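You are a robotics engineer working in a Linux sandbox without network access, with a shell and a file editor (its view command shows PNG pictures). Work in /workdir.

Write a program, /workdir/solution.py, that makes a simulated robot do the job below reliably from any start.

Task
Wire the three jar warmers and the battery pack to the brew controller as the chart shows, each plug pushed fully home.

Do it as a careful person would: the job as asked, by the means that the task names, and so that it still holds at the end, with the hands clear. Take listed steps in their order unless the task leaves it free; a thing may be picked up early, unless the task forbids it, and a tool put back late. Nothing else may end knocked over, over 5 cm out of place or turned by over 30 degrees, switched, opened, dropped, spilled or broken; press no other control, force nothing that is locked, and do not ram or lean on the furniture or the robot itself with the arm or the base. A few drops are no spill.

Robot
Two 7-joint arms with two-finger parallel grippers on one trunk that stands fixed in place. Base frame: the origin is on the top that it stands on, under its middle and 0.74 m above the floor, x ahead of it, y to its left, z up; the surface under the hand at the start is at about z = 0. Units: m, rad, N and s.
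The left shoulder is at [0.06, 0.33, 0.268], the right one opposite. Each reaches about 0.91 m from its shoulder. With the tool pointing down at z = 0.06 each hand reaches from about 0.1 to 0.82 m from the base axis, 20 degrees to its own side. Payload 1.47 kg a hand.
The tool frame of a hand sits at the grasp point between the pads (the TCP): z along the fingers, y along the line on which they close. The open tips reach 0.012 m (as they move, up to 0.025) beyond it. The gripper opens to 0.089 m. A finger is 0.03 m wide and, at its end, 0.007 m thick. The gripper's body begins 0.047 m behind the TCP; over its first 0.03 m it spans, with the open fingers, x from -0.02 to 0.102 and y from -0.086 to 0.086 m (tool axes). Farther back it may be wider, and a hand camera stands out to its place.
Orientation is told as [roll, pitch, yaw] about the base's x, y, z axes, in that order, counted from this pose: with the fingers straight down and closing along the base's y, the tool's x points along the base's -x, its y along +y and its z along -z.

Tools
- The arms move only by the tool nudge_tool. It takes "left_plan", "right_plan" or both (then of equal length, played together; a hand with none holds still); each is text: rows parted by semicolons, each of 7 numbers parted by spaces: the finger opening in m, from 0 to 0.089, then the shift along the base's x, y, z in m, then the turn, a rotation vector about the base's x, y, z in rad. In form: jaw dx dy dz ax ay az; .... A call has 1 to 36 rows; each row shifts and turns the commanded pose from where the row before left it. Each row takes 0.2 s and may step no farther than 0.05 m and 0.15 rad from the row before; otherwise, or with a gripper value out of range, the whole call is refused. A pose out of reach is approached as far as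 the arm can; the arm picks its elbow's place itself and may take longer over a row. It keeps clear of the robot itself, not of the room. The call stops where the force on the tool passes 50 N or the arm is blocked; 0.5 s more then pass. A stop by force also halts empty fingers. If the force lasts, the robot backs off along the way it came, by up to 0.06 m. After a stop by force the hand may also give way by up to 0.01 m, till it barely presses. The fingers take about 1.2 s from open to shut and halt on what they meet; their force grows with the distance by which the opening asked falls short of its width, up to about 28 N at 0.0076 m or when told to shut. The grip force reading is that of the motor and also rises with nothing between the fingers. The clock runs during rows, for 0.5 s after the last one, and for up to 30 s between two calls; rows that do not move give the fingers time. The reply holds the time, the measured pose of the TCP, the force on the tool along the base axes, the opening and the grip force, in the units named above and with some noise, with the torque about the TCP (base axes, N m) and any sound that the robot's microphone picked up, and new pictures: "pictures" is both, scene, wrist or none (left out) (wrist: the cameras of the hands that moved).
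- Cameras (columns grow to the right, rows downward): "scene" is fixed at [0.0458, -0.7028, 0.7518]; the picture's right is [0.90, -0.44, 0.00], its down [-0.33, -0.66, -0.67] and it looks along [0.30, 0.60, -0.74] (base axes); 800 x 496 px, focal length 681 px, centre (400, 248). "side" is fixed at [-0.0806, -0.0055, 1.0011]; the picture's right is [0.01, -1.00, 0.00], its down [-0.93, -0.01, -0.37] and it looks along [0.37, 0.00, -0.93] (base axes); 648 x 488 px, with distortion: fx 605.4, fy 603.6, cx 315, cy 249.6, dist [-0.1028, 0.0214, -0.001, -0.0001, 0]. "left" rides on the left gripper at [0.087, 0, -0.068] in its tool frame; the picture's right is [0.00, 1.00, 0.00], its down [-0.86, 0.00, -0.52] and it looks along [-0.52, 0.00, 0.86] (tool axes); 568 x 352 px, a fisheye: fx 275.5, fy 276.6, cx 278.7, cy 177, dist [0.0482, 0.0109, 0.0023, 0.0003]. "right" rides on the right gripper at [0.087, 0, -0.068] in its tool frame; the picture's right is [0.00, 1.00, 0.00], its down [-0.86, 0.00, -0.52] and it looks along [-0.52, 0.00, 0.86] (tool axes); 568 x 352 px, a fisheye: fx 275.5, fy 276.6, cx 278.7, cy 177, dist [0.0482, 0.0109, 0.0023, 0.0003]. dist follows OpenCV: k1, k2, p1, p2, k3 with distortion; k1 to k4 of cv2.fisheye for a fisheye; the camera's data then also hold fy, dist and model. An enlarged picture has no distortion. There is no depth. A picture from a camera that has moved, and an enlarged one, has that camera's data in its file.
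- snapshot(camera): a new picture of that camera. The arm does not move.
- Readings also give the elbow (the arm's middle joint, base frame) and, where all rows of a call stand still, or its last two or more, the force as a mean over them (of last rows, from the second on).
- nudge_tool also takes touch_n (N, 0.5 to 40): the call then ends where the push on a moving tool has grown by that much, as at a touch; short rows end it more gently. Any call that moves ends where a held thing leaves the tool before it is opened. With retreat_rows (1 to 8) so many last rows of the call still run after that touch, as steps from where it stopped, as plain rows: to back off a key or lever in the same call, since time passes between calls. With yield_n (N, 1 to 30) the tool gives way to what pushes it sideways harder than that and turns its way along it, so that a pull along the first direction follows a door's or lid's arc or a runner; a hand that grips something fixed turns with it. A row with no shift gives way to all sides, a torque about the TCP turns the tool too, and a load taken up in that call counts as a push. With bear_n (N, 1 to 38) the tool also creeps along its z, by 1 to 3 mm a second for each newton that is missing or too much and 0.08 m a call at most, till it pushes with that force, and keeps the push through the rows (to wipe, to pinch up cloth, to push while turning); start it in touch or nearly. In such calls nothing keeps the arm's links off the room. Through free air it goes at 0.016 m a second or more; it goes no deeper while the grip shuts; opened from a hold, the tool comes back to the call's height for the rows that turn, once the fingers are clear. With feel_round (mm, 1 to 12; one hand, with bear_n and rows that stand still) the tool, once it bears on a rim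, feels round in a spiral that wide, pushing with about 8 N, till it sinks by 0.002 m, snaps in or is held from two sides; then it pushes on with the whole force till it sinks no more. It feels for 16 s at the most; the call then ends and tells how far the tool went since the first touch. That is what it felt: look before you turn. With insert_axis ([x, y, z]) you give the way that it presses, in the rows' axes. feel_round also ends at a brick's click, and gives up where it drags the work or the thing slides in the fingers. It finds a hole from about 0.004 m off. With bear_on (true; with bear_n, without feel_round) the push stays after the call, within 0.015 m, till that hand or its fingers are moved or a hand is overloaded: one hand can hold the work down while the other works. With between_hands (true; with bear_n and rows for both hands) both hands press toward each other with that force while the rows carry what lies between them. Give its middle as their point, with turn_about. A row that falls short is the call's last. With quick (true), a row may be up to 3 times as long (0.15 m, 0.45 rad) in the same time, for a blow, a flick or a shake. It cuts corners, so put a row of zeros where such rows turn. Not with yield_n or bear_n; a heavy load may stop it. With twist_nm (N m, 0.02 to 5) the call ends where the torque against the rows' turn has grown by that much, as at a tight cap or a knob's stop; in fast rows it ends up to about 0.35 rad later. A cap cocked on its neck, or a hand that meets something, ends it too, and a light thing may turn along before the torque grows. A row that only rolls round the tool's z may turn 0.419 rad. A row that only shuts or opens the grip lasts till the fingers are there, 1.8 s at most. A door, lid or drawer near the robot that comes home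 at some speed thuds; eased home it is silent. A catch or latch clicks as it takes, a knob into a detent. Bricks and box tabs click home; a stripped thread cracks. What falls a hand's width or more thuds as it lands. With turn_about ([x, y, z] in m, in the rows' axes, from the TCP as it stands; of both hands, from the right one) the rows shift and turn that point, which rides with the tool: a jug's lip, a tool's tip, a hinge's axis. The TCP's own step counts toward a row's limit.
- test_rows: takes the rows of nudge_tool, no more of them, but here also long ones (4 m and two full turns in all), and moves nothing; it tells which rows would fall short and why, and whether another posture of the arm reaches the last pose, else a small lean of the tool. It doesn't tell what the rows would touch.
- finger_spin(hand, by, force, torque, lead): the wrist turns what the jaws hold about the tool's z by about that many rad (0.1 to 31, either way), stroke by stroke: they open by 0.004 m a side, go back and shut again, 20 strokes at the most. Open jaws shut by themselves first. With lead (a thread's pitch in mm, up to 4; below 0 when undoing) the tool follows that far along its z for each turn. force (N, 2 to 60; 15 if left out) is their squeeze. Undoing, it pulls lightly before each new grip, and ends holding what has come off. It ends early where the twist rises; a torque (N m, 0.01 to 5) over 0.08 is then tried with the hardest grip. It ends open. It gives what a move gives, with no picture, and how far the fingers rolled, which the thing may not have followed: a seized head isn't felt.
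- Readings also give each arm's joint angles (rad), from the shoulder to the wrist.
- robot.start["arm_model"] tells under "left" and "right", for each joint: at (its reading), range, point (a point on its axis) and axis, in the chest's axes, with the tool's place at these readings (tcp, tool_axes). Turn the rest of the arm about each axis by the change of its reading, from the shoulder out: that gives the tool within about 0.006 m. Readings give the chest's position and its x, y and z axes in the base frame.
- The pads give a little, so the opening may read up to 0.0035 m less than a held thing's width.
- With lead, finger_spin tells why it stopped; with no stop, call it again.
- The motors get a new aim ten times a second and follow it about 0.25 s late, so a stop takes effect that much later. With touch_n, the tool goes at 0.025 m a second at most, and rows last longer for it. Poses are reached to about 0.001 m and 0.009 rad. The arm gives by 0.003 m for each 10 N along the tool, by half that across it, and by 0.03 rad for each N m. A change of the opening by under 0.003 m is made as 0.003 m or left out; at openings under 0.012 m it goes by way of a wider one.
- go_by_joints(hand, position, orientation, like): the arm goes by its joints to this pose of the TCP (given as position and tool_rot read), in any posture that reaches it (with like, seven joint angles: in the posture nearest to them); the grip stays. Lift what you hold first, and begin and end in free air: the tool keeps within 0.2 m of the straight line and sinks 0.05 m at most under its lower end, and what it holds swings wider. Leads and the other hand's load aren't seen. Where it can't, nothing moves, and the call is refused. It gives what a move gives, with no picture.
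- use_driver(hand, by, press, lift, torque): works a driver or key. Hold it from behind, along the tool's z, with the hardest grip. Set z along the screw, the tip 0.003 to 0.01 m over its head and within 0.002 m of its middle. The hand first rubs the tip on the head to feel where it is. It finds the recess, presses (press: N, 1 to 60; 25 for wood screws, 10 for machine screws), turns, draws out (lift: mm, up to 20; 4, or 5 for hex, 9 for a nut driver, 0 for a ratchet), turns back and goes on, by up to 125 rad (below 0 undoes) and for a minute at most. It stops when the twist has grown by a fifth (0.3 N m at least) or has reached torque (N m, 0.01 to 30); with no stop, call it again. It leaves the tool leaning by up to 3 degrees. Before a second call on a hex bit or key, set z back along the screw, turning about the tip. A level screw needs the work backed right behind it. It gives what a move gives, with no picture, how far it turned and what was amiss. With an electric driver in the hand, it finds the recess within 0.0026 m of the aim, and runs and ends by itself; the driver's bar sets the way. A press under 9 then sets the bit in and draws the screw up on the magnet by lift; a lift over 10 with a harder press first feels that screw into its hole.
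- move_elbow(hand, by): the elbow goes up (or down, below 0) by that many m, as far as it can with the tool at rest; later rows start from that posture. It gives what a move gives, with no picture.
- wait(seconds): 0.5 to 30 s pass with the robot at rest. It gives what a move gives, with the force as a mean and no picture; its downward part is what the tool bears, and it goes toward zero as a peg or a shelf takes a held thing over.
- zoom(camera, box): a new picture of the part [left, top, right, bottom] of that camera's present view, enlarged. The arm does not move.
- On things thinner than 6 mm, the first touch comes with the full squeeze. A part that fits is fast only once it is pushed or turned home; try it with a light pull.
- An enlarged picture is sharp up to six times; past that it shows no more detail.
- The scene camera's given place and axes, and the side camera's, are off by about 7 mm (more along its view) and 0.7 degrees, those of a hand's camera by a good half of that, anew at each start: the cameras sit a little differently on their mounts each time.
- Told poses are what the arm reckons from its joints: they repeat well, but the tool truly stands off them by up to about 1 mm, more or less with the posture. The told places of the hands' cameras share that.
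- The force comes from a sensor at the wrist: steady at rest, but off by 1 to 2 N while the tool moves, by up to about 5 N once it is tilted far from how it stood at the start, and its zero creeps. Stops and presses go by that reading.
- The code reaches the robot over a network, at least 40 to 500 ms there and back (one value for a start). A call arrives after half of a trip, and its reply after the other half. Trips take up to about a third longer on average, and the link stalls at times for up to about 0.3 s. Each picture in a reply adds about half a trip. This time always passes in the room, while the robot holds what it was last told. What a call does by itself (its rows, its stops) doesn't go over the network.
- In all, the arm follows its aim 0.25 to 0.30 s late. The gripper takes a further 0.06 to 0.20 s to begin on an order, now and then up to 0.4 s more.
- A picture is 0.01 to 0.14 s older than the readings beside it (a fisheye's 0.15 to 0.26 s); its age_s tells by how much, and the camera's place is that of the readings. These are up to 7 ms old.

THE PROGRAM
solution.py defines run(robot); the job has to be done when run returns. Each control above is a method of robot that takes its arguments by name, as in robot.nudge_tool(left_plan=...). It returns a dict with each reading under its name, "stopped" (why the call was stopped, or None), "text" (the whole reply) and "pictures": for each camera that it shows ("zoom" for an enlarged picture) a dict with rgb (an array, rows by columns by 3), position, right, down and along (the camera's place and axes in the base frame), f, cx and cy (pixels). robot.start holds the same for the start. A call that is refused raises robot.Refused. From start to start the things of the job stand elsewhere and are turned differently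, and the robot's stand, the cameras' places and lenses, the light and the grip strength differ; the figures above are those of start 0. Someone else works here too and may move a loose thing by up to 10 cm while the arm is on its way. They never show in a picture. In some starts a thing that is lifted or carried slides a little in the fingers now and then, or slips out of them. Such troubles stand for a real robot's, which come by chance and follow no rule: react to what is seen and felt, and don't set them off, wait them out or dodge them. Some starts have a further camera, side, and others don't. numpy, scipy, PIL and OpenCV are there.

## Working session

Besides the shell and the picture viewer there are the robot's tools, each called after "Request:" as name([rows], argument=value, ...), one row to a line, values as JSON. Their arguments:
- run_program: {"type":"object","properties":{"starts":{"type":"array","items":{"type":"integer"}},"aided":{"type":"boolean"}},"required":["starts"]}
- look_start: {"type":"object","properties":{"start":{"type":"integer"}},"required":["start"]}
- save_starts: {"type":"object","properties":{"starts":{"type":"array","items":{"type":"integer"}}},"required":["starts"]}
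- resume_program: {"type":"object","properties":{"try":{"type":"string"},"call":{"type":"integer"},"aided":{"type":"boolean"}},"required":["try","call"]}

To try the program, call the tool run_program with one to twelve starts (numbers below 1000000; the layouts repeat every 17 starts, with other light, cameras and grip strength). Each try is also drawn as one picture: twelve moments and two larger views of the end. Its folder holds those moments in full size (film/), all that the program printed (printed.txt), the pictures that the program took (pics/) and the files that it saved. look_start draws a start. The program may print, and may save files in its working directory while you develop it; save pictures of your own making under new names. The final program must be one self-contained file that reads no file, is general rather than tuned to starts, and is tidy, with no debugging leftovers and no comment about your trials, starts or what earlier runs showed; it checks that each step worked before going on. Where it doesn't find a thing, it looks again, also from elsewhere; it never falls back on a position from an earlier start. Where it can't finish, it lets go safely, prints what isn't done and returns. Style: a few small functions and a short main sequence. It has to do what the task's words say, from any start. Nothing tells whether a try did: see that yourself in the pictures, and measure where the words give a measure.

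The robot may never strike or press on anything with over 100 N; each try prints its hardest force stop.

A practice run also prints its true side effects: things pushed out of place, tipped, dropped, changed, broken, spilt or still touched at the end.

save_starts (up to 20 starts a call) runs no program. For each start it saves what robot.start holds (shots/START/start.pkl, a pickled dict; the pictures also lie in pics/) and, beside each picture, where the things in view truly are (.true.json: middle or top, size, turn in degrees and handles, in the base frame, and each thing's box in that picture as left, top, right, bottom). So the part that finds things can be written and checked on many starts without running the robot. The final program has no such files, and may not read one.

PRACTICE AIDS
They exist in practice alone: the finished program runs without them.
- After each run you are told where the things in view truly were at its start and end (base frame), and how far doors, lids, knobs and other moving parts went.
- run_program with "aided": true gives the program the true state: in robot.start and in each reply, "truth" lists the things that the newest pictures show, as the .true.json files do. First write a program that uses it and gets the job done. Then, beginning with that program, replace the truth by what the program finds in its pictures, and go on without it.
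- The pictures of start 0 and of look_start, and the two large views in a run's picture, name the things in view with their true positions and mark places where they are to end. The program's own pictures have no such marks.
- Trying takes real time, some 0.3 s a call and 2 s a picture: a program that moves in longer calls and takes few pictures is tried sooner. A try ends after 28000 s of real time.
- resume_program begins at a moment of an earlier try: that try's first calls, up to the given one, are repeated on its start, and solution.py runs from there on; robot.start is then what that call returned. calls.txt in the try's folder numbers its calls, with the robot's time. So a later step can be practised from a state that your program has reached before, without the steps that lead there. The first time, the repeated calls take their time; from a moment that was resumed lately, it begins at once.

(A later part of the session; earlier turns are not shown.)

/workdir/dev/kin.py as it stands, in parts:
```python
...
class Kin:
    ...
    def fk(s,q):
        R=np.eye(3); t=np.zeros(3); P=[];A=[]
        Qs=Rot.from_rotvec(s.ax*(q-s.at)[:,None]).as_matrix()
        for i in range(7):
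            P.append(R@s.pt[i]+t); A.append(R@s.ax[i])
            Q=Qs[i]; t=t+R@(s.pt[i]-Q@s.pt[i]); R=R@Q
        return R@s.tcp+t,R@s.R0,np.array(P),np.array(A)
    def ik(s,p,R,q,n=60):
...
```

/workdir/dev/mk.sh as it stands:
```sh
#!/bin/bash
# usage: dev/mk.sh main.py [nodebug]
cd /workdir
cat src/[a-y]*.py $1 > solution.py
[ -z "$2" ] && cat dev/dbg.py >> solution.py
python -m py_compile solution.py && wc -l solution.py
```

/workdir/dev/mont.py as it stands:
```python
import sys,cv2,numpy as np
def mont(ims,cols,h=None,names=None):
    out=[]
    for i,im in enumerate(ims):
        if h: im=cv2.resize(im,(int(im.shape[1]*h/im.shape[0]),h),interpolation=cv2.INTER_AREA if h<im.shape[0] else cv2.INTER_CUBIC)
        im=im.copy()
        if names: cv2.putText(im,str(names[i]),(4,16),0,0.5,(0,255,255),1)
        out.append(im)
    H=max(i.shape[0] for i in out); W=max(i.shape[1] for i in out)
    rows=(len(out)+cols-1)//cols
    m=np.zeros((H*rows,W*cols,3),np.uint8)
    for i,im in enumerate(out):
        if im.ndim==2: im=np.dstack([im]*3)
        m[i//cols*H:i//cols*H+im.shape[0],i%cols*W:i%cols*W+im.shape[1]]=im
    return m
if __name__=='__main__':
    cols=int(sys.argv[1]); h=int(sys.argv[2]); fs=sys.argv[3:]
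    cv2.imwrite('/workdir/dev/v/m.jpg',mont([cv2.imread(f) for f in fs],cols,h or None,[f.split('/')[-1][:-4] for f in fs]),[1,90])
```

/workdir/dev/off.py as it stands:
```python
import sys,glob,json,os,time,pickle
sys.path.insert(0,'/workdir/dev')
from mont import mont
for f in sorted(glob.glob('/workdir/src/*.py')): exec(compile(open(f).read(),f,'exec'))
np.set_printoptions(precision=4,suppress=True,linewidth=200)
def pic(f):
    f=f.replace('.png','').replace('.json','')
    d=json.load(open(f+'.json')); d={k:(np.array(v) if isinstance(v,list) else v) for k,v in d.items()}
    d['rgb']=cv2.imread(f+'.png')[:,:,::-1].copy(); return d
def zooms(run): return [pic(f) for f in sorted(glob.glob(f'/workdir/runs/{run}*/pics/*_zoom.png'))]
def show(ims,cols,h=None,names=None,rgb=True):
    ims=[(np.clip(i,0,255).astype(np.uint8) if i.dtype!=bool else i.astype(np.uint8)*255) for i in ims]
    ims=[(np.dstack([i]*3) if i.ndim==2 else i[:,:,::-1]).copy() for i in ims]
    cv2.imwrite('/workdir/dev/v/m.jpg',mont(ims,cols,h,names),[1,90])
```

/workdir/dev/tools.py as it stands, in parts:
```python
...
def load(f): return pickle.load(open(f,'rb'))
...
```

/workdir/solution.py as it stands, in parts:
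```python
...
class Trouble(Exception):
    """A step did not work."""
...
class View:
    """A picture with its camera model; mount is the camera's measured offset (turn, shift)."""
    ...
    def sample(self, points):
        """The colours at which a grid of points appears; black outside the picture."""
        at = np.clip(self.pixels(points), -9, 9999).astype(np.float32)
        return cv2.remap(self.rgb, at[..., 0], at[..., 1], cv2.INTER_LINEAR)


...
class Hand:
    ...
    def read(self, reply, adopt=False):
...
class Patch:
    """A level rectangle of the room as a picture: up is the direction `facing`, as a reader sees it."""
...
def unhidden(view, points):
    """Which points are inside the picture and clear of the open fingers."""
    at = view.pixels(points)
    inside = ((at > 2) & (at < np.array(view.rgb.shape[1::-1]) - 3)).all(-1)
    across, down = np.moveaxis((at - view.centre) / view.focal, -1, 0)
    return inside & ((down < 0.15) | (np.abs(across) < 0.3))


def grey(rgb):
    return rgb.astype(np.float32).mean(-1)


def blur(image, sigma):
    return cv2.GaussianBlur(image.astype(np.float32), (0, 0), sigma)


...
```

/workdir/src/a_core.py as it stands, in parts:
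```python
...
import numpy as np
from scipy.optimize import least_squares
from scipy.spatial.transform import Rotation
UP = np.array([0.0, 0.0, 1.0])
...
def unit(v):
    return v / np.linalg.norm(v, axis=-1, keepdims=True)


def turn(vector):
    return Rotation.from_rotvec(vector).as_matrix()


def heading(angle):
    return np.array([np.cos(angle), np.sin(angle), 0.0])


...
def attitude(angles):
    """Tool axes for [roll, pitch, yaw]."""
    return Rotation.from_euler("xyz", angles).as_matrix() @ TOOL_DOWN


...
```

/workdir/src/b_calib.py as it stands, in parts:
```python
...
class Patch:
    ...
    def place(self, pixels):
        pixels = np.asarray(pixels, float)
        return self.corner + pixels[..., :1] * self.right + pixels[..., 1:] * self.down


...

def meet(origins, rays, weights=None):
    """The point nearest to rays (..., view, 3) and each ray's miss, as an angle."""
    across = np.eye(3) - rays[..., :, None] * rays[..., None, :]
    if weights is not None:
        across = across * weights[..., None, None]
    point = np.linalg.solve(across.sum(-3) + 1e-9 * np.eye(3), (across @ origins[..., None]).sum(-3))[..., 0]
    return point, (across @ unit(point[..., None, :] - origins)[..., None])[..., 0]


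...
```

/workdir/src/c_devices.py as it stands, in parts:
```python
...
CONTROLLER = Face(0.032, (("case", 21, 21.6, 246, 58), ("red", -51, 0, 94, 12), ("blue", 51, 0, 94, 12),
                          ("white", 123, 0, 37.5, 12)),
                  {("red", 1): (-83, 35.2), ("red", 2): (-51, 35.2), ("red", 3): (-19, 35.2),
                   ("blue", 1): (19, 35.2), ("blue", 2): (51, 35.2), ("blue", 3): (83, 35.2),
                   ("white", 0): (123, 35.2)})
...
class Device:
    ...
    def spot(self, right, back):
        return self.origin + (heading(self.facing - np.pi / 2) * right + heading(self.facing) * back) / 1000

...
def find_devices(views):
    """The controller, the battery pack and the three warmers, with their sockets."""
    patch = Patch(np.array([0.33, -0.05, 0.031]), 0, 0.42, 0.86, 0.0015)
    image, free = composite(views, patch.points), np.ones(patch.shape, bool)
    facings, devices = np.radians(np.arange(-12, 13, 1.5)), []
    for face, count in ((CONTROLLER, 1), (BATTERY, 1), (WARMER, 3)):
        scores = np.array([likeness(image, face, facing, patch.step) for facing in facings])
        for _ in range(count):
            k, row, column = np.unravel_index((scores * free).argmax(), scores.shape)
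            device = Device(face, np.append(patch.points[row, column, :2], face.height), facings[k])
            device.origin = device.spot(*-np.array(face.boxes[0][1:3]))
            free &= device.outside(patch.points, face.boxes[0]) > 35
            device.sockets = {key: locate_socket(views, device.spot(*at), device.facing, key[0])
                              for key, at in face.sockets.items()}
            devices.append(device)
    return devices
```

Request:
run_program(starts=[23], aided=true)

```text
start 23: the program ran to its end; ended at 22 s after 9 calls; force stops 0; side effects: none; picture: runs/008_start23/film.png
truly, at the start (base frame, m): red lead middle [0.201, 0.271, 0.003]; red plug middle [0.177, 0.174, 0.007], turned 178.0 degrees; red plug middle [0.217, 0.173, 0.007], turned 178.0 degrees; red lead middle [0.4, -0.316, 0.003]; red plug middle [0.381, -0.219, 0.007], turned -180.0 degrees; red plug middle [0.421, -0.219, 0.007], turned 180.0 degrees; red lead middle [0.389, 0.316, 0.003]; red plug middle [0.368, 0.219, 0.007], turned -180.0 degrees; red plug middle [0.408, 0.219, 0.007], turned 180.0 degrees; blue lead middle [0.479, -0.344, 0.003]; blue plug middle [0.478, -0.242, 0.007], turned 169.0 degrees; blue plug middle [0.518, -0.249, 0.007], turned 169.0 degrees; blue lead middle [0.291, 0.343, 0.003]; blue plug middle [0.281, 0.242, 0.007], turned -175.0 degrees; blue plug middle [0.321, 0.246, 0.007], turned -175.0 degrees; blue lead middle [0.459, 0.316, 0.003]
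truly, at the end (base frame, m): red lead middle [0.201, 0.271, 0.003]; red plug middle [0.177, 0.174, 0.007], turned 178.0 degrees; red plug middle [0.217, 0.173, 0.007], turned 178.0 degrees; red lead middle [0.4, -0.316, 0.003]; red plug middle [0.381, -0.219, 0.007], turned -180.0 degrees; red plug middle [0.421, -0.219, 0.007], turned 180.0 degrees; red lead middle [0.389, 0.316, 0.003]; red plug middle [0.368, 0.219, 0.007], turned -180.0 degrees; red plug middle [0.408, 0.219, 0.007], turned 180.0 degrees; blue lead middle [0.479, -0.344, 0.003]; blue plug middle [0.478, -0.242, 0.007], turned 169.0 degrees; blue plug middle [0.518, -0.249, 0.007], turned 169.0 degrees; blue lead middle [0.291, 0.343, 0.003]; blue plug middle [0.281, 0.242, 0.007], turned -175.0 degrees; blue plug middle [0.321, 0.246, 0.007], turned -175.0 degrees; blue lead middle [0.459, 0.316, 0.003]
0] f[-1.0, -0.3, -0.4] w0.0889/0.0 q[-1.46, -1.16, 1.18, 1.58, 1.09, 2.41, 3.06] R p[0.3505, -0.2998, 0.3202] r[0.004, 0.0, 0.002] f[0.5, -0.4, 0.0] w0.0889/0.1 q[0.28, -0.65, -0.13, 2.34, -0.08, 1.45, -2.96]  
  [3] t=7.0 nudge_tool L p[0.296, 0.0154, 0.2795] r[0.0, 0.297, 0.003] f[-0.4, -0.5, -0.4] w0.0889/0.1 q[-1.17, -1.32, 1.02, 1.88, 1.1, 2.29, 3.06]  ["left hand out of reach, approached as far as the arm can: row 4 (row 4: the arm would meet the robot's body; short by 0.02 m and 0.07 rad)"]
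  [4] t=8.9 nudge_tool L p[0.3094, 0.0096, 0.2875] r[0.002, 0.17, 0.0] f[-0.3, -0.1, 0.1] w0.0889/0.1 q[-1.29, -1.55, 0.84, 1.87, 1.25, 2.42, 2.99]  ["left hand out of reach, approached as far as the arm can: row 5 (row 5: the arm would meet the robot's body; short by 0.008 m and 0.07 rad)"]
  [5] t=10.1 nudge_tool L p[0.3104, 0.02, 0.2881] r[0.0, 0.168, 0.0] f[-0.5, -0.2, 0.1] w0.0889/0.0 q[-1.3, -1.56, 0.83, 1.89, 1.23, 2.43, 2.95] R p[0.3505, -0.285, 0.3182] r[-0.002, 0.033, 0.002] f[0.0, -0.1, 0.0] w0.0889/0.1 q[0.3, -0.61, -0.11, 2.32, -0.06, 1.47, -2.92]  ["left hand out of reach, approached as far as the arm can: row 3 (row 3: the arm would meet the robot's body; short by 0.01 m and 0.0 rad)"]
  [6] t=12.7 nudge_tool R p[0.2412, -0.0897, 0.256] r[0.002, 0.07, -0.002] f[-0.3, -0.6, -0.4] w0.0889/0.1 q[0.5, -0.6, 0.31, 2.46, 0.23, 1.31, -2.45]  
  [7] t=15.7 nudge_tool L p[0.3169, 0.0981, 0.297] r[-0.002, 0.333, 0.536] f[-0.3, -0.3, -0.5] w0.0889/0.1 q[-1.61, -1.63, 0.71, 1.99, 1.16, 2.7, 3.06] R p[0.2783, -0.1564, 0.2805] r[0.003, 0.326, -0.667] f[-0.4, -0.3, -0.9] w0.0889/0.0 q[0.29, -0.59, 0.1, 2.42, 0.34, 1.49, -2.16]  ["left hand out of reach, approached as far as the arm can: row 12 (row 12: the arm would meet the robot's body; short by 0.017 m and 0.122 rad)"]
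  [8] t=17.3 nudge_tool L p[0.3167, 0.0978, 0.297] r[0.0, 0.333, 0.534] f[-0.4, -0.1, -0.3] w0.0889/0.0 q[-1.61, -1.63, 0.71, 1.99, 1.16, 2.7, 3.06] R p[0.2846, -0.1752, 0.2846] r[0.003, 0.324, -0.665] f[-0.8, -0.2, -0.7] w0.0889/0.1 q[0.28, -0.6, 0.06, 2.41, 0.31, 1.51, -2.2]  ["left hand out of reach, approached as far as the arm can: row 5 (row 5: the arm would meet the robot's body; short by 0.003 m and 0.052 rad)"]
  [9] t=21.5 nudge_tool L p[0.3305, 0.3296, 0.3195] r[0.0, 0.333, 0.536] f[-0.4, -0.2, -0.3] w0.0889/0.1 q[-1.87, -1.29, 0.84, 2.06, 0.7, 2.3, 2.49] R p[0.3095, -0.1907, 0.23] r[-0.002, 0.983, -1.573] f[0.3, -0.1, -2.7] w0.0889/0.1 q[0.05, -0.67, -0.24, 2.83, 0.87, 1.28, -2.1]
```

```bash
cd /workdir && cat runs/008_start23/printed.txt | cut -c1-330 | head -3; python - <<'E'
import pickle,numpy as np
st=pickle.load(open('/workdir/shots/0/start.pkl','rb'))
np.set_printoptions(precision=3,suppress=True,linewidth=200)
for s in('left','right'):
    m=st['arm_model'][s]
    for k,v in m.items(): print(s,k,np.array(v).tolist())
E
```

```text
  [1] t=2.8 nudge_tool L p[0.3199, 0.2699, 0.3269] r[0.004, 0.335, -0.002] f[-0.5, -0.5, -0.1] w0.0889/0.0 q[-1.09, -0.81, 0.84, 2.11, 0.43, 1.94, 2.71] R p[0.3198, -0.2704, 0.3271] r[-0.004, 0.332, 0.0] f[-0.5, -0.3, -0.5] w0.0889/0.1 q[0.18, -0.44, -0.0, 2.15, 0.05, 1.76, -2.96]  
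  [2] t=5.6 nudge_tool L p[0.344, 0.0199, 0.2991] r[-0.002, 0.49, 0.0] f[-1.0, -0.3, -0.4] w0.0889/0.0 q[-1.46, -1.16, 1.18, 1.58, 1.09, 2.41, 3.06] R p[0.3505, -0.2998, 0.3202] r[0.004, 0.0, 0.002] f[0.5, -0.4, 0.0] w0.0889/0.1 q[0.28, -0.65, -0.13, 2.34, -0.08, 1.45, -2.96]  
  [3] t=7.0 nudge_tool L p[0.296, 0.0154, 0.2795] r[0.0, 0.297, 0.003] f[-0.4, -0.5, -0.4] w0.0889/0.1 q[-1.17, -1.32, 1.02, 1.88, 1.1, 2.29, 3.06]  ["left hand out of reach, approached as far as the arm can: row 4 (row 4: the arm would meet the robot's body; short by 0.02 m and 0.07 rad)"]
left at [1.41668, -0.68801, -0.89239, 2.30436, -0.53302, 1.34652, -2.36056]
left range [[-3.05433, 3.05433], [-2.02458, 2.05949], [-3.05433, 3.05433], [-0.05236, 3.15905], [-3.05433, 3.05433], [-1.65806, 3.10669], [-3.05433, 3.05433]]
left point [[0.06, 0.33, 0.0], [0.06, 0.33, 0.0], [0.0314, 0.5138, 0.2264], [0.0757, 0.495, 0.2473], [0.3509, 0.2771, 0.2367], [0.3509, 0.2771, 0.2367], [0.405, 0.2235, 0.1398]]
left axis [[0.0, 0.0, -1.0], [0.9881, 0.1535, 0.0], [0.0975, -0.6274, -0.7725], [0.5277, 0.6907, -0.4944], [-0.692, 0.6871, 0.2213], [0.7048, 0.7094, 0.0014], [-0.0018, -0.0001, 1.0]]
left slides [False, False, False, False, False, False, False]
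left tcp [0.4053, 0.2236, -0.01]
left tool_axes [[-1.0, 0.001, -0.0018], [0.001, 1.0, 0.0001], [0.0018, 0.0001, -1.0]]
right at [0.73985, -0.2241, -0.0651, 2.08689, -0.01763, 1.2795, -2.46283]
right range [[-3.05433, 3.05433], [-2.02458, 2.05949], [-3.05433, 3.05433], [-0.05236, 3.15905], [-3.05433, 3.05433], [-1.65806, 3.10669], [-3.05433, 3.05433]]
right point [[0.06, -0.33, 0.0], [0.06, -0.33, 0.0], [0.0119, -0.3739, 0.2857], [0.052, -0.342, 0.2974], [0.3249, -0.1224, 0.2728], [0.3249, -0.1224, 0.2728], [0.384, -0.0748, 0.1757]]
right axis [[0.0, 0.0, 1.0], [-0.6741, 0.7386, 0.0], [-0.1641, -0.1498, 0.975], [-0.6259, 0.7798, 0.0144], [0.7441, 0.6026, -0.2884], [-0.6299, 0.7767, -0.0024], [0.0006, -0.0027, -1.0]]
right slides [False, False, False, False, False, False, False]
right tcp [0.3841, -0.0752, 0.0259]
right tool_axes [[-1.0, -0.0027, -0.0006], [-0.0027, 1.0, -0.0027], [0.0006, -0.0027, -1.0]]
```

View /workdir/runs/008_start23/film.png

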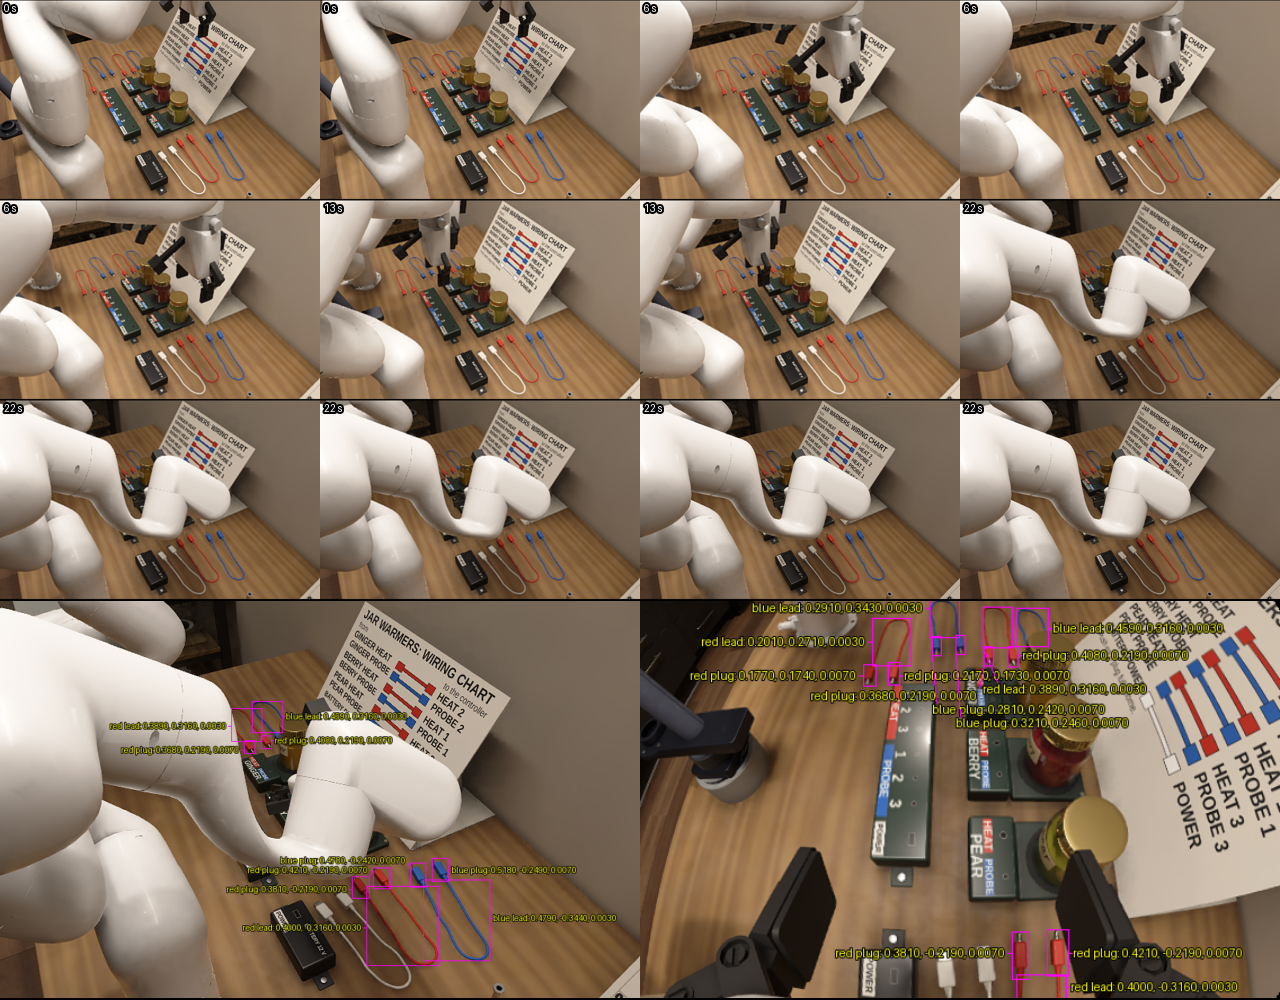

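```bash
cd /workdir
python - <<'E'
s=open('/workdir/src/c_devices.py').read()
s=s.replace("""                              for key, at in face.sockets.items()}
""","""                              for key, at in face.sockets.items()}
            device.origin += np.mean([device.sockets[key] - device.spot(*at) for key, at in face.sockets.items()], 0)
""")
open('/workdir/src/c_devices.py','w').write(s)
E
cat > src/d_chart.py <<'E'


# ---------------------------------------------------------------- chart

def coloured(rgb, colour):
    """How much each pixel is of a lead's colour: above 0 where it is."""
    red, green, blue = np.moveaxis(blur(rgb, 0.7) + 8, -1, 0)
    if colour == "red":
        return np.minimum((red - green) / (red + green) - 0.29, 0.2 - (green - blue) / (green + blue))
    return (blue - red) / (blue + red) - 0.13


def words(ink, gap):
    """The words of a line of print (ink from 0 to 1), left to right, each cut to its outline."""
    columns = np.flatnonzero(ink.max(0) > 0.5)
    found = []
    for run in np.split(columns, np.flatnonzero(np.diff(columns) > gap) + 1) if len(columns) else ():
        word = ink[:, run[0]:run[-1] + 1]
        rows = np.flatnonzero(word.max(1) > 0.5)
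        found.append(word[rows[0]:rows[-1] + 1])
    return found


def resemblance(first, second):
    aspects = [word.shape[1] / word.shape[0] for word in (first, second)]
    size = (int(10 * sum(aspects)) + 2, 20)
    a, b = (blur(cv2.resize(word, size, interpolation=cv2.INTER_AREA), 1.2).ravel() for word in (first, second))
    return np.nan_to_num(np.corrcoef(a, b)[0, 1]) - 0.5 * abs(np.log(aspects[0] / aspects[1]))


def printed(views, device, right, back, width, depth):
    """What is printed in white in a box (mm) on a device, from the view that shows it best."""
    points = Patch(device.spot(right, back), device.facing, depth / 1000, width / 1000, 0.0004).points
    maps = [grey(view.sample(points)) + 10 for view in views if unhidden(view, points).all()]
    best = max(maps, key=lambda image: np.percentile(image, 95) / np.percentile(image, 20))
    dark, light = np.percentile(best, [20, 95])
    return max(words(np.clip((best - dark) / (light - dark), 0, 1), 10), key=np.size)


def chart_rows(rgb, colour):
    """For each lead of a colour drawn on the chart: the name to its left and the number to its right."""
    _, labels, stats, _ = cv2.connectedComponentsWithStats((coloured(rgb, colour) > 0).astype(np.uint8))
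    rows = []
    for k in np.flatnonzero(stats[1:, cv2.CC_STAT_WIDTH] > 50) + 1:
        y, x = np.nonzero(labels == k)
        slope, length = np.polyfit(x, y, 1)[0], np.ptp(x)
        level = y - slope * (x - x.mean())
        if not (4 < length / np.ptp(level) < 11 and np.mean(abs(x - x.mean()) > 0.31 * length) > 0.5):
            continue
        along, down = np.meshgrid(np.arange(-2.4, 1.8, 0.004) * length, np.arange(-0.08, 0.08, 0.004) * length)
        line = cv2.remap(grey(rgb), np.float32(x.mean() + along), np.float32(level.mean() + slope * along + down), 2)
        ink = np.clip(1.4 * (1 - line / np.percentile(line, 80)), 0, 1)
        left, right = words(ink[:, along[0] < -0.55 * length], 9), words(ink[:, along[0] > 0.55 * length], 9)
        if min(len(left), len(right)) >= 2:
            rows.append((left[-2], right[1]))
    return rows


def pair_off(words_read, models):
    """For each word the index of its model, if all fit clearly."""
    table = np.array([[resemblance(word, model) for model in models] for word in words_read])
    choice = table.argmax(1)
    pair_off.note = table
    if sorted(choice) != list(range(len(models))) or table.max(1).min() < 0.5:
        raise Trouble("the chart could not be read")
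    return choice


def read_chart(view, views, controller, warmers):
    """The wires that the chart asks for: (colour, warmer, number of the controller's socket)."""
    names = [printed(views, warmer, 0, -12.5, 80, 12.6) for warmer in warmers]
    wires = []
    for colour in ("red", "blue"):
        digits = [printed(views, controller, CONTROLLER.sockets[colour, n][0], 14.8, 18, 16) for n in (1, 2, 3)]
        rows = chart_rows(np.ascontiguousarray(view.rgb[::-1, ::-1]), colour)
        if len(rows) != len(warmers):
            raise Trouble("the chart was not seen whole")
        for k, n in zip(pair_off([row[0] for row in rows], names), pair_off([row[1] for row in rows], digits)):
            wires.append((colour, warmers[k], n + 1))
    return wires
E
cat > /tmp/a.py <<'E'
exec(open('/workdir/dev/off.py').read())
own=np.array([0,1,0,0,0,0,1,1,0,1,0,1])
M=pickle.load(open('/workdir/dev/mounts7.pkl','rb'))
_po=pair_off
def pair_off(a,b):
    try: return _po(a,b)
    finally:
        t=np.sort(pair_off.note,1); log.append((round(t[:,-1].min(),2),round((t[:,-1]-t[:,-2]).min(),2)))
for s in range(18,30):
    z=zooms(f'007_start{s}')
    va=[View(p,M[s][o]) for i,(p,o) in enumerate(zip(z,own))]
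    v=[x for i,x in enumerate(va) if i not in (4,5)]
    c,b,*w=find_devices(v); w.sort(key=lambda d:-d.origin[1])
    log=[]
    try: print(s,[(col[0],[id(x) for x in w].index(id(d)),int(n)) for col,d,n in read_chart(va[4],v,c,w)],end=' ')
    except Trouble as e: print(s,e,end=' ')
    print(np.array(log).tolist())
E
python /tmp/a.py
```

```text
18 the chart could not be read [[-0.09, 0.02]]
19 [('r', 0, 2), ('r', 1, 1), ('r', 2, 3), ('b', 0, 2), ('b', 1, 1), ('b', 2, 3)] [[0.84, 0.9], [0.83, 0.29], [0.87, 0.89], [0.78, 0.29]]
20 [('r', 0, 2), ('r', 1, 1), ('r', 2, 3), ('b', 0, 2), ('b', 1, 1), ('b', 2, 3)] [[0.72, 0.82], [0.75, 0.34], [0.75, 0.83], [0.63, 0.19]]
21 the chart could not be read [[-0.08, 0.01]]
22 the chart could not be read [[-0.12, 0.03]]
23 the chart was not seen whole []
24 [('r', 0, 2), ('r', 1, 1), ('r', 2, 3), ('b', 0, 2), ('b', 1, 1), ('b', 2, 3)] [[0.86, 0.96], [0.85, 0.38], [0.83, 0.89], [0.87, 0.36]]
25 the chart could not be read [[0.13, 0.1]]
26 the chart was not seen whole []
27 the chart could not be read [[0.16, 0.25]]
28 the chart could not be read [[-0.09, 0.07]]
29 the chart could not be read [[-0.02, 0.1]]
```

```bash
cd /workdir && cat > /tmp/a.py <<'E'
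exec(open('/workdir/dev/off.py').read())
own=np.array([0,1,0,0,0,0,1,1,0,1,0,1])
M=pickle.load(open('/workdir/dev/mounts7.pkl','rb'))
ims=[]
def pad(w): 
    o=np.full((44,200),100.); o[:w.shape[0],:min(200,w.shape[1])]=w[:44,:200]*255; return o
for s in (18,21,22,25,28):
    z=zooms(f'007_start{s}')
    va=[View(p,M[s][o]) for i,(p,o) in enumerate(zip(z,own))]
    v=[x for i,x in enumerate(va) if i not in (4,5)]
    c,b,*w=find_devices(v); w.sort(key=lambda d:-d.origin[1])
    ims+=[pad(printed(v, d, 0, -12.5, 80, 12.6)) for d in w]+[pad(r[0]) for r in chart_rows(np.ascontiguousarray(va[4].rgb[::-1,::-1]),'red')]
show(ims,6)
E
python /tmp/a.py
```

```text
(no output)
```

View /workdir/dev/v/m.jpg

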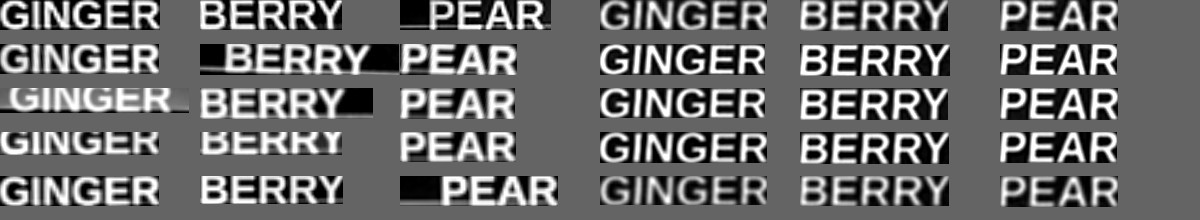

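```bash
cd /workdir && python - <<'E'
s=open('/workdir/src/d_chart.py').read()
a=s.index("def resemblance"); b=s.index("def chart_rows")
s=s[:a]+'''def resemblance(word, views, device, right, back, height):
    """How well a word matches what is printed, height mm tall, at a spot on a device."""
    rows = 24
    columns = rows * word.shape[1] / word.shape[0]
    step = height / 1000 / rows
    points = Patch(device.spot(right, back), device.facing, (rows + 16) * step, (1.15 * columns + 24) * step, step).points
    models = [blur(np.pad(cv2.resize(word, (int(columns * stretch), rows)), ((0, 0), (4, 4))), 0.8)
              for stretch in np.arange(0.85, 1.16, 0.03)]
    maps = [blur(grey(view.sample(points)), 0.8) for view in views]
    return max(cv2.matchTemplate(image, model, cv2.TM_CCOEFF_NORMED).max() for image in maps for model in models)


'''+s[b:]
a=s.index("def pair_off")
s=s[:a]+'''def pair_off(words_read, views, spots):
    """For each word the index of the spot where it is printed, if all fit clearly."""
    table = np.array([[resemblance(word, views, *spot) for spot in spots] for word in words_read])
    pair_off.note = table
    if len(table) != len(spots) or len(set(table.argmax(1))) < len(spots) or table.max(1).min() < 0.65:
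        raise Trouble("the chart could not be read")
    return table.argmax(1)


def read_chart(view, views, controller, warmers):
    """The wires that the chart asks for: (colour, warmer, number of the controller's socket)."""
    names = [(warmer, 0, -12.5, 11.5) for warmer in warmers]
    wires = []
    for colour in ("red", "blue"):
        digits = [(controller, CONTROLLER.sockets[colour, n][0], 14.5, 13) for n in (1, 2, 3)]
        rows = chart_rows(np.ascontiguousarray(view.rgb[::-1, ::-1]), colour)
        wires += [(colour, warmers[k], n + 1) for k, n in zip(pair_off([row[0] for row in rows], views, names),
                                                             pair_off([row[1] for row in rows], views, digits))]
    return wires
'''
open('/workdir/src/d_chart.py','w').write(s)
E
cat > /tmp/a.py <<'E'
exec(open('/workdir/dev/off.py').read())
own=np.array([0,1,0,0,0,0,1,1,0,1,0,1])
M=pickle.load(open('/workdir/dev/mounts7.pkl','rb'))
_po=pair_off
def pair_off(*a):
    try: return _po(*a)
    finally:
        if pair_off.note.ndim==2:
            t=np.sort(pair_off.note.astype(float),1); log.append((round(t[:,-1].min(),2),round((t[:,-1]-t[:,-2]).min(),2)))
for s in range(18,30):
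    z=zooms(f'007_start{s}')
    va=[View(p,M[s][o]) for i,(p,o) in enumerate(zip(z,own))]
    v=[x for i,x in enumerate(va) if i not in (4,5)]
    c,b,*w=find_devices(v); w.sort(key=lambda d:-d.origin[1])
    log=[]; t=time.time()
    try: print(s,[(col[0],[id(x) for x in w].index(id(d)),int(n)) for col,d,n in read_chart(va[4],v,c,w)],end=' ')
    except Trouble as e: print(s,e,end=' ')
    print(np.array(log).tolist(),round(time.time()-t,1))
E
python /tmp/a.py
```

```text
18 [('r', 0, 2), ('r', 1, 1), ('r', 2, 3), ('b', 0, 2), ('b', 1, 1), ('b', 2, 3)] [[0.93, 0.24], [0.92, 0.14], [0.92, 0.24], [0.93, 0.14]] 1.9
19 [('r', 0, 2), ('r', 1, 1), ('r', 2, 3), ('b', 0, 2), ('b', 1, 1), ('b', 2, 3)] [[0.93, 0.24], [0.92, 0.12], [0.94, 0.25], [0.92, 0.13]] 1.8
20 [('r', 0, 2), ('r', 1, 1), ('r', 2, 3), ('b', 0, 2), ('b', 1, 1), ('b', 2, 3)] [[0.88, 0.26], [0.92, 0.14], [0.89, 0.34], [0.91, 0.14]] 1.9
21 [('r', 0, 2), ('r', 1, 1), ('r', 2, 3), ('b', 0, 2), ('b', 1, 1), ('b', 2, 3)] [[0.9, 0.26], [0.9, 0.15], [0.89, 0.28], [0.91, 0.16]] 1.9
22 [('r', 0, 2), ('r', 1, 1), ('r', 2, 3), ('b', 0, 2), ('b', 1, 1), ('b', 2, 3)] [[0.94, 0.27], [0.94, 0.17], [0.93, 0.24], [0.93, 0.16]] 1.9
23 the chart could not be read [[0.61, 0.12]] 0.3
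24 [('r', 0, 2), ('r', 1, 1), ('r', 2, 3), ('b', 0, 2), ('b', 1, 1), ('b', 2, 3)] [[0.91, 0.27], [0.95, 0.18], [0.92, 0.26], [0.92, 0.16]] 1.9
25 [('r', 0, 2), ('r', 1, 1), ('r', 2, 3), ('b', 0, 2), ('b', 1, 1), ('b', 2, 3)] [[0.92, 0.23], [0.94, 0.18], [0.92, 0.24], [0.93, 0.16]] 1.9
26 the chart could not be read [[0.91, 0.3]] 0.5
27 [('r', 0, 2), ('r', 1, 1), ('r', 2, 3), ('b', 0, 2), ('b', 1, 1), ('b', 2, 3)] [[0.92, 0.3], [0.94, 0.19], [0.92, 0.31], [0.94, 0.17]] 1.9
28 [('r', 0, 2), ('r', 1, 1), ('r', 2, 3), ('b', 0, 2), ('b', 1, 1), ('b', 2, 3)] [[0.91, 0.24], [0.93, 0.12], [0.94, 0.26], [0.91, 0.11]] 1.9
29 [('r', 0, 2), ('r', 1, 1), ('r', 2, 3), ('b', 0, 2), ('b', 1, 1), ('b', 2, 3)] [[0.93, 0.26], [0.95, 0.18], [0.92, 0.28], [0.95, 0.17]] 1.9
```

```bash
cd /workdir && sed -i 's/table.max(1).min() < 0.65/table.max(1).min() < 0.75/; /pair_off.note/d' src/d_chart.py && cat > /tmp/a.py <<'E'
exec(open('/workdir/dev/off.py').read())
exec(open('/workdir/dev/kin.py').read())
for side,s in(('left',1),('right',-1)):
    K=Kin(side)
    for p,a in (([0.33,0.28*s,0.33],[0,0,s*np.pi/2]),([0.30,0.30*s,0.33],[0,0,s*np.pi/4])):
        q,ok=K.ik(np.array(p),attitude(a),np.array([0.15,-0.5,0,2.2,0,1.5,-1.3]))
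        print(side,ok,q.round(2),K.fk(q)[2][3])
E
python /tmp/a.py
```

```text
left True [ 0.18 -0.7  -0.    2.35 -0.    1.49 -1.39] [-0.0864  0.3571  0.5258]
left True [ 0.35 -0.83 -0.14  2.41 -0.1   1.56 -2.1 ] [-0.1079  0.3983  0.5041]
right True [ 0.18 -0.7  -0.    2.35  0.    1.49 -1.39] [-0.0864 -0.3572  0.5258]
right True [ 0.35 -0.83 -0.14  2.41 -0.1   1.56 -2.1 ] [-0.1079 -0.3984  0.5042]
```

```bash
cd /workdir && cat > /tmp/a.py <<'E'
exec(open('/workdir/dev/off.py').read())
own=np.array([0,1,0,0,0,0,1,1,0,1,0,1])
M=pickle.load(open('/workdir/dev/mounts7.pkl','rb'))
ims=[]
for s in (18,22,28):
    z=zooms(f'007_start{s}')
    va=[View(p,M[s][o]) for i,(p,o) in enumerate(zip(z,own))]
    P=Patch(np.array([0.31,-0.30,0.008]),0,0.60,0.40,0.001)
    m=va[9].sample(P.points); f=blur(m,0.7)+8
    wood=np.median(f[unhidden(va[9],P.points)],0); print(s,wood)
    r,g,b=np.moveaxis(f,-1,0)
    ims+=[m,128+(r-g)/(r+g)*250,128+(b-r)/(b+r)*250,b/wood[2]*60]
show(ims,4,420)
E
python /tmp/a.py
```

```text
18 [153.8828 128.7163  98.172 ]
22 [150.7709 120.928   96.5882]
28 [168.2825 145.4945 115.1368]
```

View /workdir/dev/v/m.jpg

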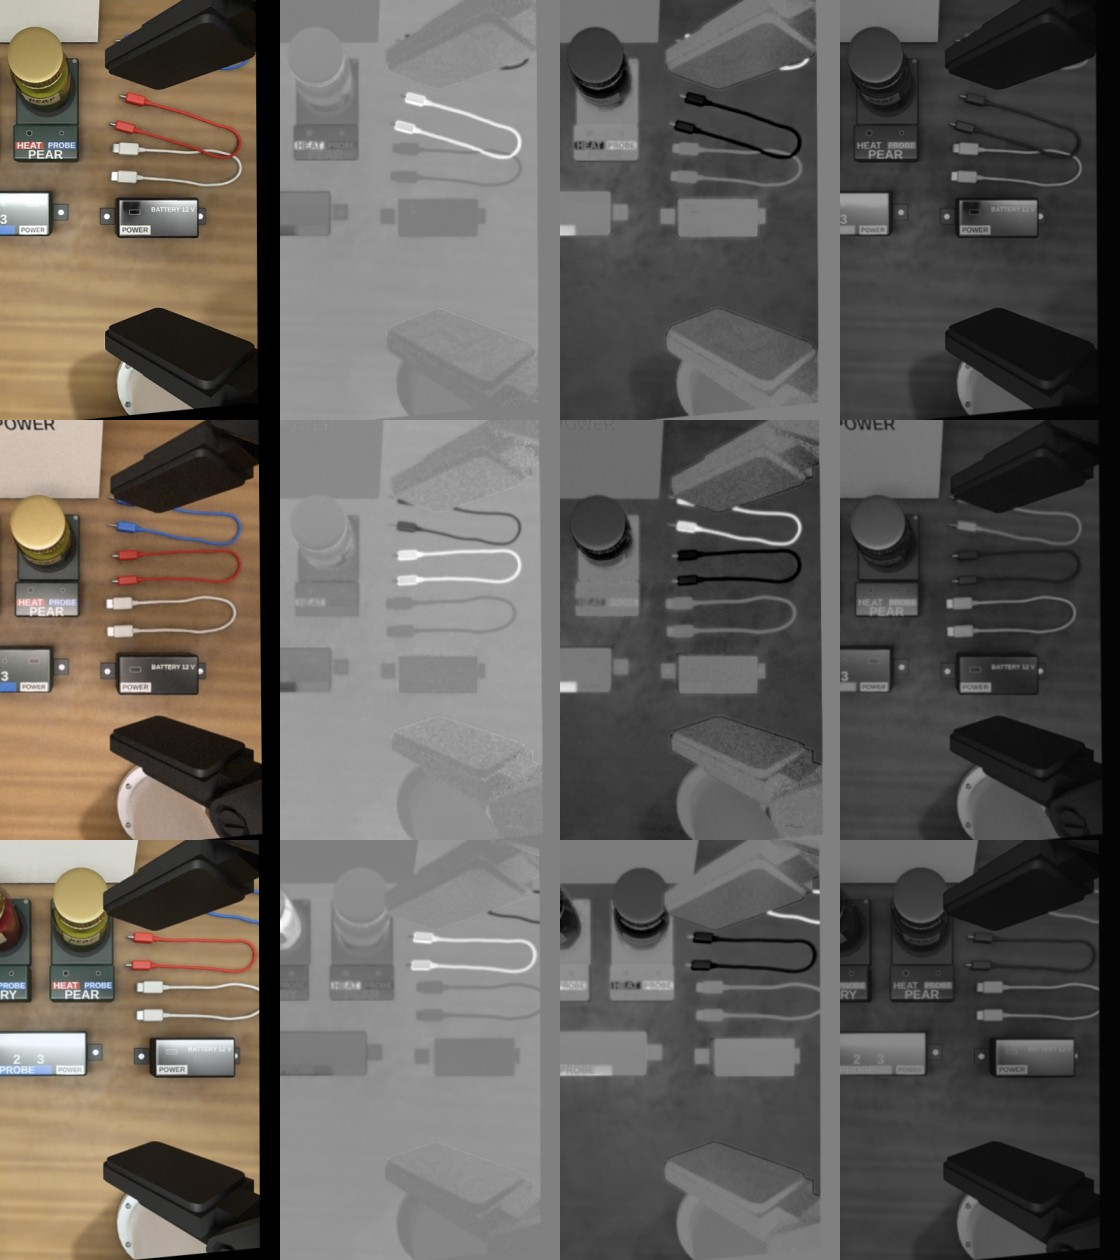

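```bash
cd /workdir && python - <<'E'
s=open('/workdir/src/d_chart.py').read()
a=s.index("def coloured"); b=s.index("def words")
s=s[:a]+s[b:]
open('/workdir/src/d_chart.py','w').write(s)
s=open('/workdir/src/b_calib.py').read()
s=s.replace('''def meet(''','''def coloured(rgb, colour):
    """How much each pixel is of a lead's colour: above 0 where it is."""
    red, green, blue = np.moveaxis(blur(rgb, 0.7) + 8, -1, 0)
    cool = (blue - red) / (blue + red)
    if colour == "red":
        return np.minimum((red - green) / (red + green) - 0.27, 0.2 - (green - blue) / (green + blue))
    if colour == "blue":
        return cool - 0.12
    wood = (cool < -0.15) & (red > 60)
    return np.minimum(np.minimum(cool - 0.58 * np.median(cool[wood]), 0.12 - cool),
                      0.3 * np.log(blue / np.median(blue[wood]) / 1.2))


def meet(''')
open('/workdir/src/b_calib.py','w').write(s)
E
cat > src/e_plugs.py <<'E'


# ---------------------------------------------------------------- plugs

BODY = dict(red=(0.013, 0.013, 0.028), blue=(0.013, 0.013, 0.028), white=(0.018, 0.009, 0.027))
PIN = dict(red=0.009, blue=0.014, white=0.009)
EDGES = np.array([np.roll([a, b, t], k + 1) for k in range(3) for a in (-1, 1) for b in (-1, 1)
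                  for t in np.linspace(-0.7, 0.7, 9 if k == 2 else 5)])


@dataclass
class Plug:
    """A plug: the middle of its body's front, and its axes (across, through, toward the tip) as columns."""
    colour: str
    front: np.ndarray
    axes: np.ndarray

    def along(self, distance):
        return self.front + self.axes[:, 2] * distance

    def moved(self, change):
        """Shifted and turned about its middle, in its own axes."""
        axes = self.axes @ turn(change[3:])
        return Plug(self.colour, self.along(-0.014) + self.axes @ change[:3] + axes[:, 2] * 0.014, axes)

    def outline(self, view):
        """Pixels along the body's edges, and which of them lie on its outline, clear of cable and pin."""
        half = np.array(BODY[self.colour]) / 2
        local = EDGES * half - UP * half[2]
        sight = (view.origin - self.front) @ self.axes - local
        rim = ((sight * EDGES > 0) & (abs(EDGES) == 1)).sum(1) == 1
        side = unit(np.cross(sight, UP))
        aside = abs((local * side).sum(1))
        rim &= (EDGES[:, 2] > -1) | (aside > 0.0045)
        if self.colour == "white":
            rim &= (EDGES[:, 2] < 1) | (aside > abs(side) @ [0.0065, 0.003, 0])
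        return view.pixels(self.front + local @ self.axes.T), rim


def edge_distance(view, colour):
    """For each pixel, how far it lies outside the things of a colour, as an angle."""
    mask = np.uint8(cv2.resize(coloured(view.rgb, colour), None, fx=2, fy=2) > 0)
    outside, inside = (cv2.distanceTransform(m, cv2.DIST_L2, 5) for m in (1 - mask, mask))
    return cv2.resize(outside - inside + mask - 0.5, view.rgb.shape[1::-1], interpolation=cv2.INTER_AREA) / 2 / view.focal[0]


def fit_plug(views, guess, doubt, rolls=(0,)):
    """The plug pose whose outline fits the views, and the share of the outline that does.

    doubt tells how far the guess may be off along and about each of its axes."""
    fields = [edge_distance(view, guess.colour) * np.linalg.norm(guess.front - view.origin) for view in views]

    def misses(change):
        found = []
        for view, field in zip(views, fields):
            at, rim = guess.moved(change).outline(view)
            found.append(np.where(rim, map_coordinates(field, at.T[::-1], order=1, mode="nearest"), np.nan))
        return np.concatenate(found)

    def residuals(change, scale):
        miss = np.nan_to_num(misses(change)) / scale
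        return np.append(np.sign(miss) * np.sqrt(np.log1p(miss ** 2)), change / doubt)

    fits = []
    for roll in rolls:
        change = np.array([0, 0, 0, 0, 0, roll], float)
        for scale in (0.003, 0.0012, 0.0005):
            result = least_squares(residuals, change, x_scale=[0.001] * 3 + [0.06] * 3, args=(scale,), max_nfev=25)
            change = result.x
        fits.append((result.cost, tuple(change)))
    change = np.array(min(fits)[1])
    miss = misses(change)
    return guess.moved(change), np.mean(abs(miss[np.isfinite(miss)]) < 0.0009)


def lying_plugs(view, colour, devices):
    """The plugs of a colour that lie on the table, each with whether its lead lies uncovered."""
    patch = Patch(np.array([0.33, view.origin[1], 0.008]), 0, 0.72, 0.7, 0.001)
    at = view.pixels(patch.points).astype(np.float32)
    mask = (cv2.remap(coloured(view.rgb, colour), at[..., 0], at[..., 1], 1, borderValue=-1) > 0) & unhidden(view, patch.points)
    for device in devices:
        lifted = patch.points + (view.origin - patch.points) * (device.origin[2] - 0.008) / (view.origin[2] - 0.008)
        mask &= device.outside(lifted, device.face.boxes[0]) > 4
    mask = np.uint8(mask)
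    leads = cv2.connectedComponents(mask)[1]
    count, labels = cv2.connectedComponents(cv2.morphologyEx(mask, cv2.MORPH_OPEN, cv2.getStructuringElement(2, (10, 10))))
    found = []
    for k in range(1, count):
        pixels = np.argwhere(labels == k)[:, ::-1]
        middle, size, angle = cv2.minAreaRect(pixels)
        if not (10 < min(size) < 28 and 22 < max(size) < 50):
            continue
        middle, way = patch.place(middle), heading(-np.radians(angle) - np.pi / 2 * (size[0] > size[1]))
        lead = leads[tuple(pixels[len(pixels) // 2, ::-1])]
        offsets = patch.points[leads == lead] - middle
        cable = offsets[(np.linalg.norm(offsets, axis=1) < 0.05) & (abs(offsets @ np.cross(UP, way)) < 0.012)] @ way
        way *= -np.sign(np.sum(cable[abs(cable) > 0.022]) or 1)
        plug = Plug(colour, middle * [1, 1, 0] + way * 0.014 + UP * BODY[colour][1] / 2, np.column_stack([np.cross(UP, way), UP, way]))
        plug, fit = fit_plug([view], plug, [0.01, 0.0003, 0.01, 0.01, 0.3, 0.01])
        plug.fit = fit
        if fit > 0.5:
            found.append((plug, lead))
    return [(plug, sum(other == lead for _, other in found) == 2) for plug, lead in found]
E
sed -i 's/^from scipy.optimize import least_squares/from scipy.ndimage import map_coordinates\nfrom scipy.optimize import least_squares/' src/a_core.py
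cat >> dev/off.py <<'E'
def draw(view,plug,im=None,col=(255,255,0),k=1):
    im=view.rgb.copy() if im is None else im
    at,rim=plug.outline(view)
    for p in at[rim]: cv2.circle(im,tuple(np.round((p+0.5)*k-0.5).astype(int).tolist()),1,col,-1)
    a,b=[tuple(np.round((view.pixels(plug.along(d))+0.5)*k-0.5).astype(int).tolist()) for d in (0,PIN[plug.colour])]
    cv2.line(im,a,b,(0,255,0),1); return im
def crop(view,plug,size=0.07,out=280):
    c=view.pixels(plug.along(-0.012)); h=size/2*view.focal[0]/np.linalg.norm(plug.front-view.origin); k=out/2/h
    im=cv2.warpAffine(view.rgb,np.array([[k,0,out/2-k*c[0]],[0,k,out/2-k*c[1]]]),(out,out),flags=cv2.INTER_CUBIC)
    at,rim=plug.outline(view)
    T=lambda p: tuple(np.round((p-c)*k+out/2).astype(int).tolist())
    for p in at[rim]: cv2.circle(im,T(p),1,(255,255,0),-1)
    cv2.line(im,T(view.pixels(plug.front)),T(view.pixels(plug.along(PIN[plug.colour]))),(0,255,0),1)
    return im
E
cat > /tmp/a.py <<'E'
exec(open('/workdir/dev/off.py').read())
own=np.array([0,1,0,0,0,0,1,1,0,1,0,1])
M=pickle.load(open('/workdir/dev/mounts7.pkl','rb'))
ims=[]
for s in (18,19,20,22,24,28):
    z=zooms(f'007_start{s}')
    va=[View(p,M[s][o]) for i,(p,o) in enumerate(zip(z,own))]
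    ds=find_devices([x for i,x in enumerate(va) if i not in (4,5)])
    for k in (8,9):
        t=time.time(); im=va[k].rgb.copy(); txt=''
        for c in BODY:
            for p,free in lying_plugs(va[k],c,ds):
                draw(va[k],p,im); txt+=f' {c[0]}{int(free)}:{p.fit:.2f}'
                if s==22: ims.append(crop(va[k],p,out=200))
        print(s,k,round(time.time()-t,1),txt)
        if s in(18,28): ims.append(cv2.resize(im,(200,200)))
show(ims,6)
E
python /tmp/a.py
```

```text
18 8 1.0  r0:0.68 r0:0.71 r0:0.79 r0:0.62 b1:0.79 b1:0.68
18 9 0.8  r0:0.62 w0:0.70 w0:0.73
19 8 1.1  r0:0.68 r0:0.71 r1:0.59 r1:0.58 b0:0.59 b1:0.62 b1:0.56
19 9 1.1  r0:0.65 r0:0.68 r0:0.74 b0:0.53 b0:0.59 w0:0.73 w0:0.77
20 8 1.6  r0:0.52 r1:0.97 r1:0.85 r1:0.62 r1:0.58 b0:0.64 b1:0.65 b1:0.65 b1:0.68 b1:0.65 w0:0.55
20 9 1.4  r1:0.52 r1:0.64 r1:0.85 r1:1.00 r0:0.71 r0:0.65 b1:0.61 b1:0.73 b0:0.74 w1:0.93 w1:0.90
22 8 1.4  r1:0.82 r1:0.85 r0:0.65 r0:0.59 b0:0.58 b0:0.56 b0:0.62 b1:0.76 b1:0.68 w0:0.66
22 9 1.1  r1:0.79 r1:0.82 b1:0.64 b1:0.76 w1:0.97 w1:0.90
24 8 1.4  r0:0.79 r1:0.68 r1:0.53 b0:0.70 b1:0.65 b1:0.74 b0:0.65 b0:0.56
24 9 1.4  r0:0.67 r1:0.82 r1:1.00 r0:0.52 b1:0.67 b1:0.76 b0:0.65 w1:1.00 w1:0.90
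28 8 0.9  r0:0.65 r0:0.71 r0:0.82 b0:0.53 b1:0.74 b1:0.62
28 9 0.9  r0:0.65 b0:0.59 b0:0.68 w0:0.67 w0:0.80
```

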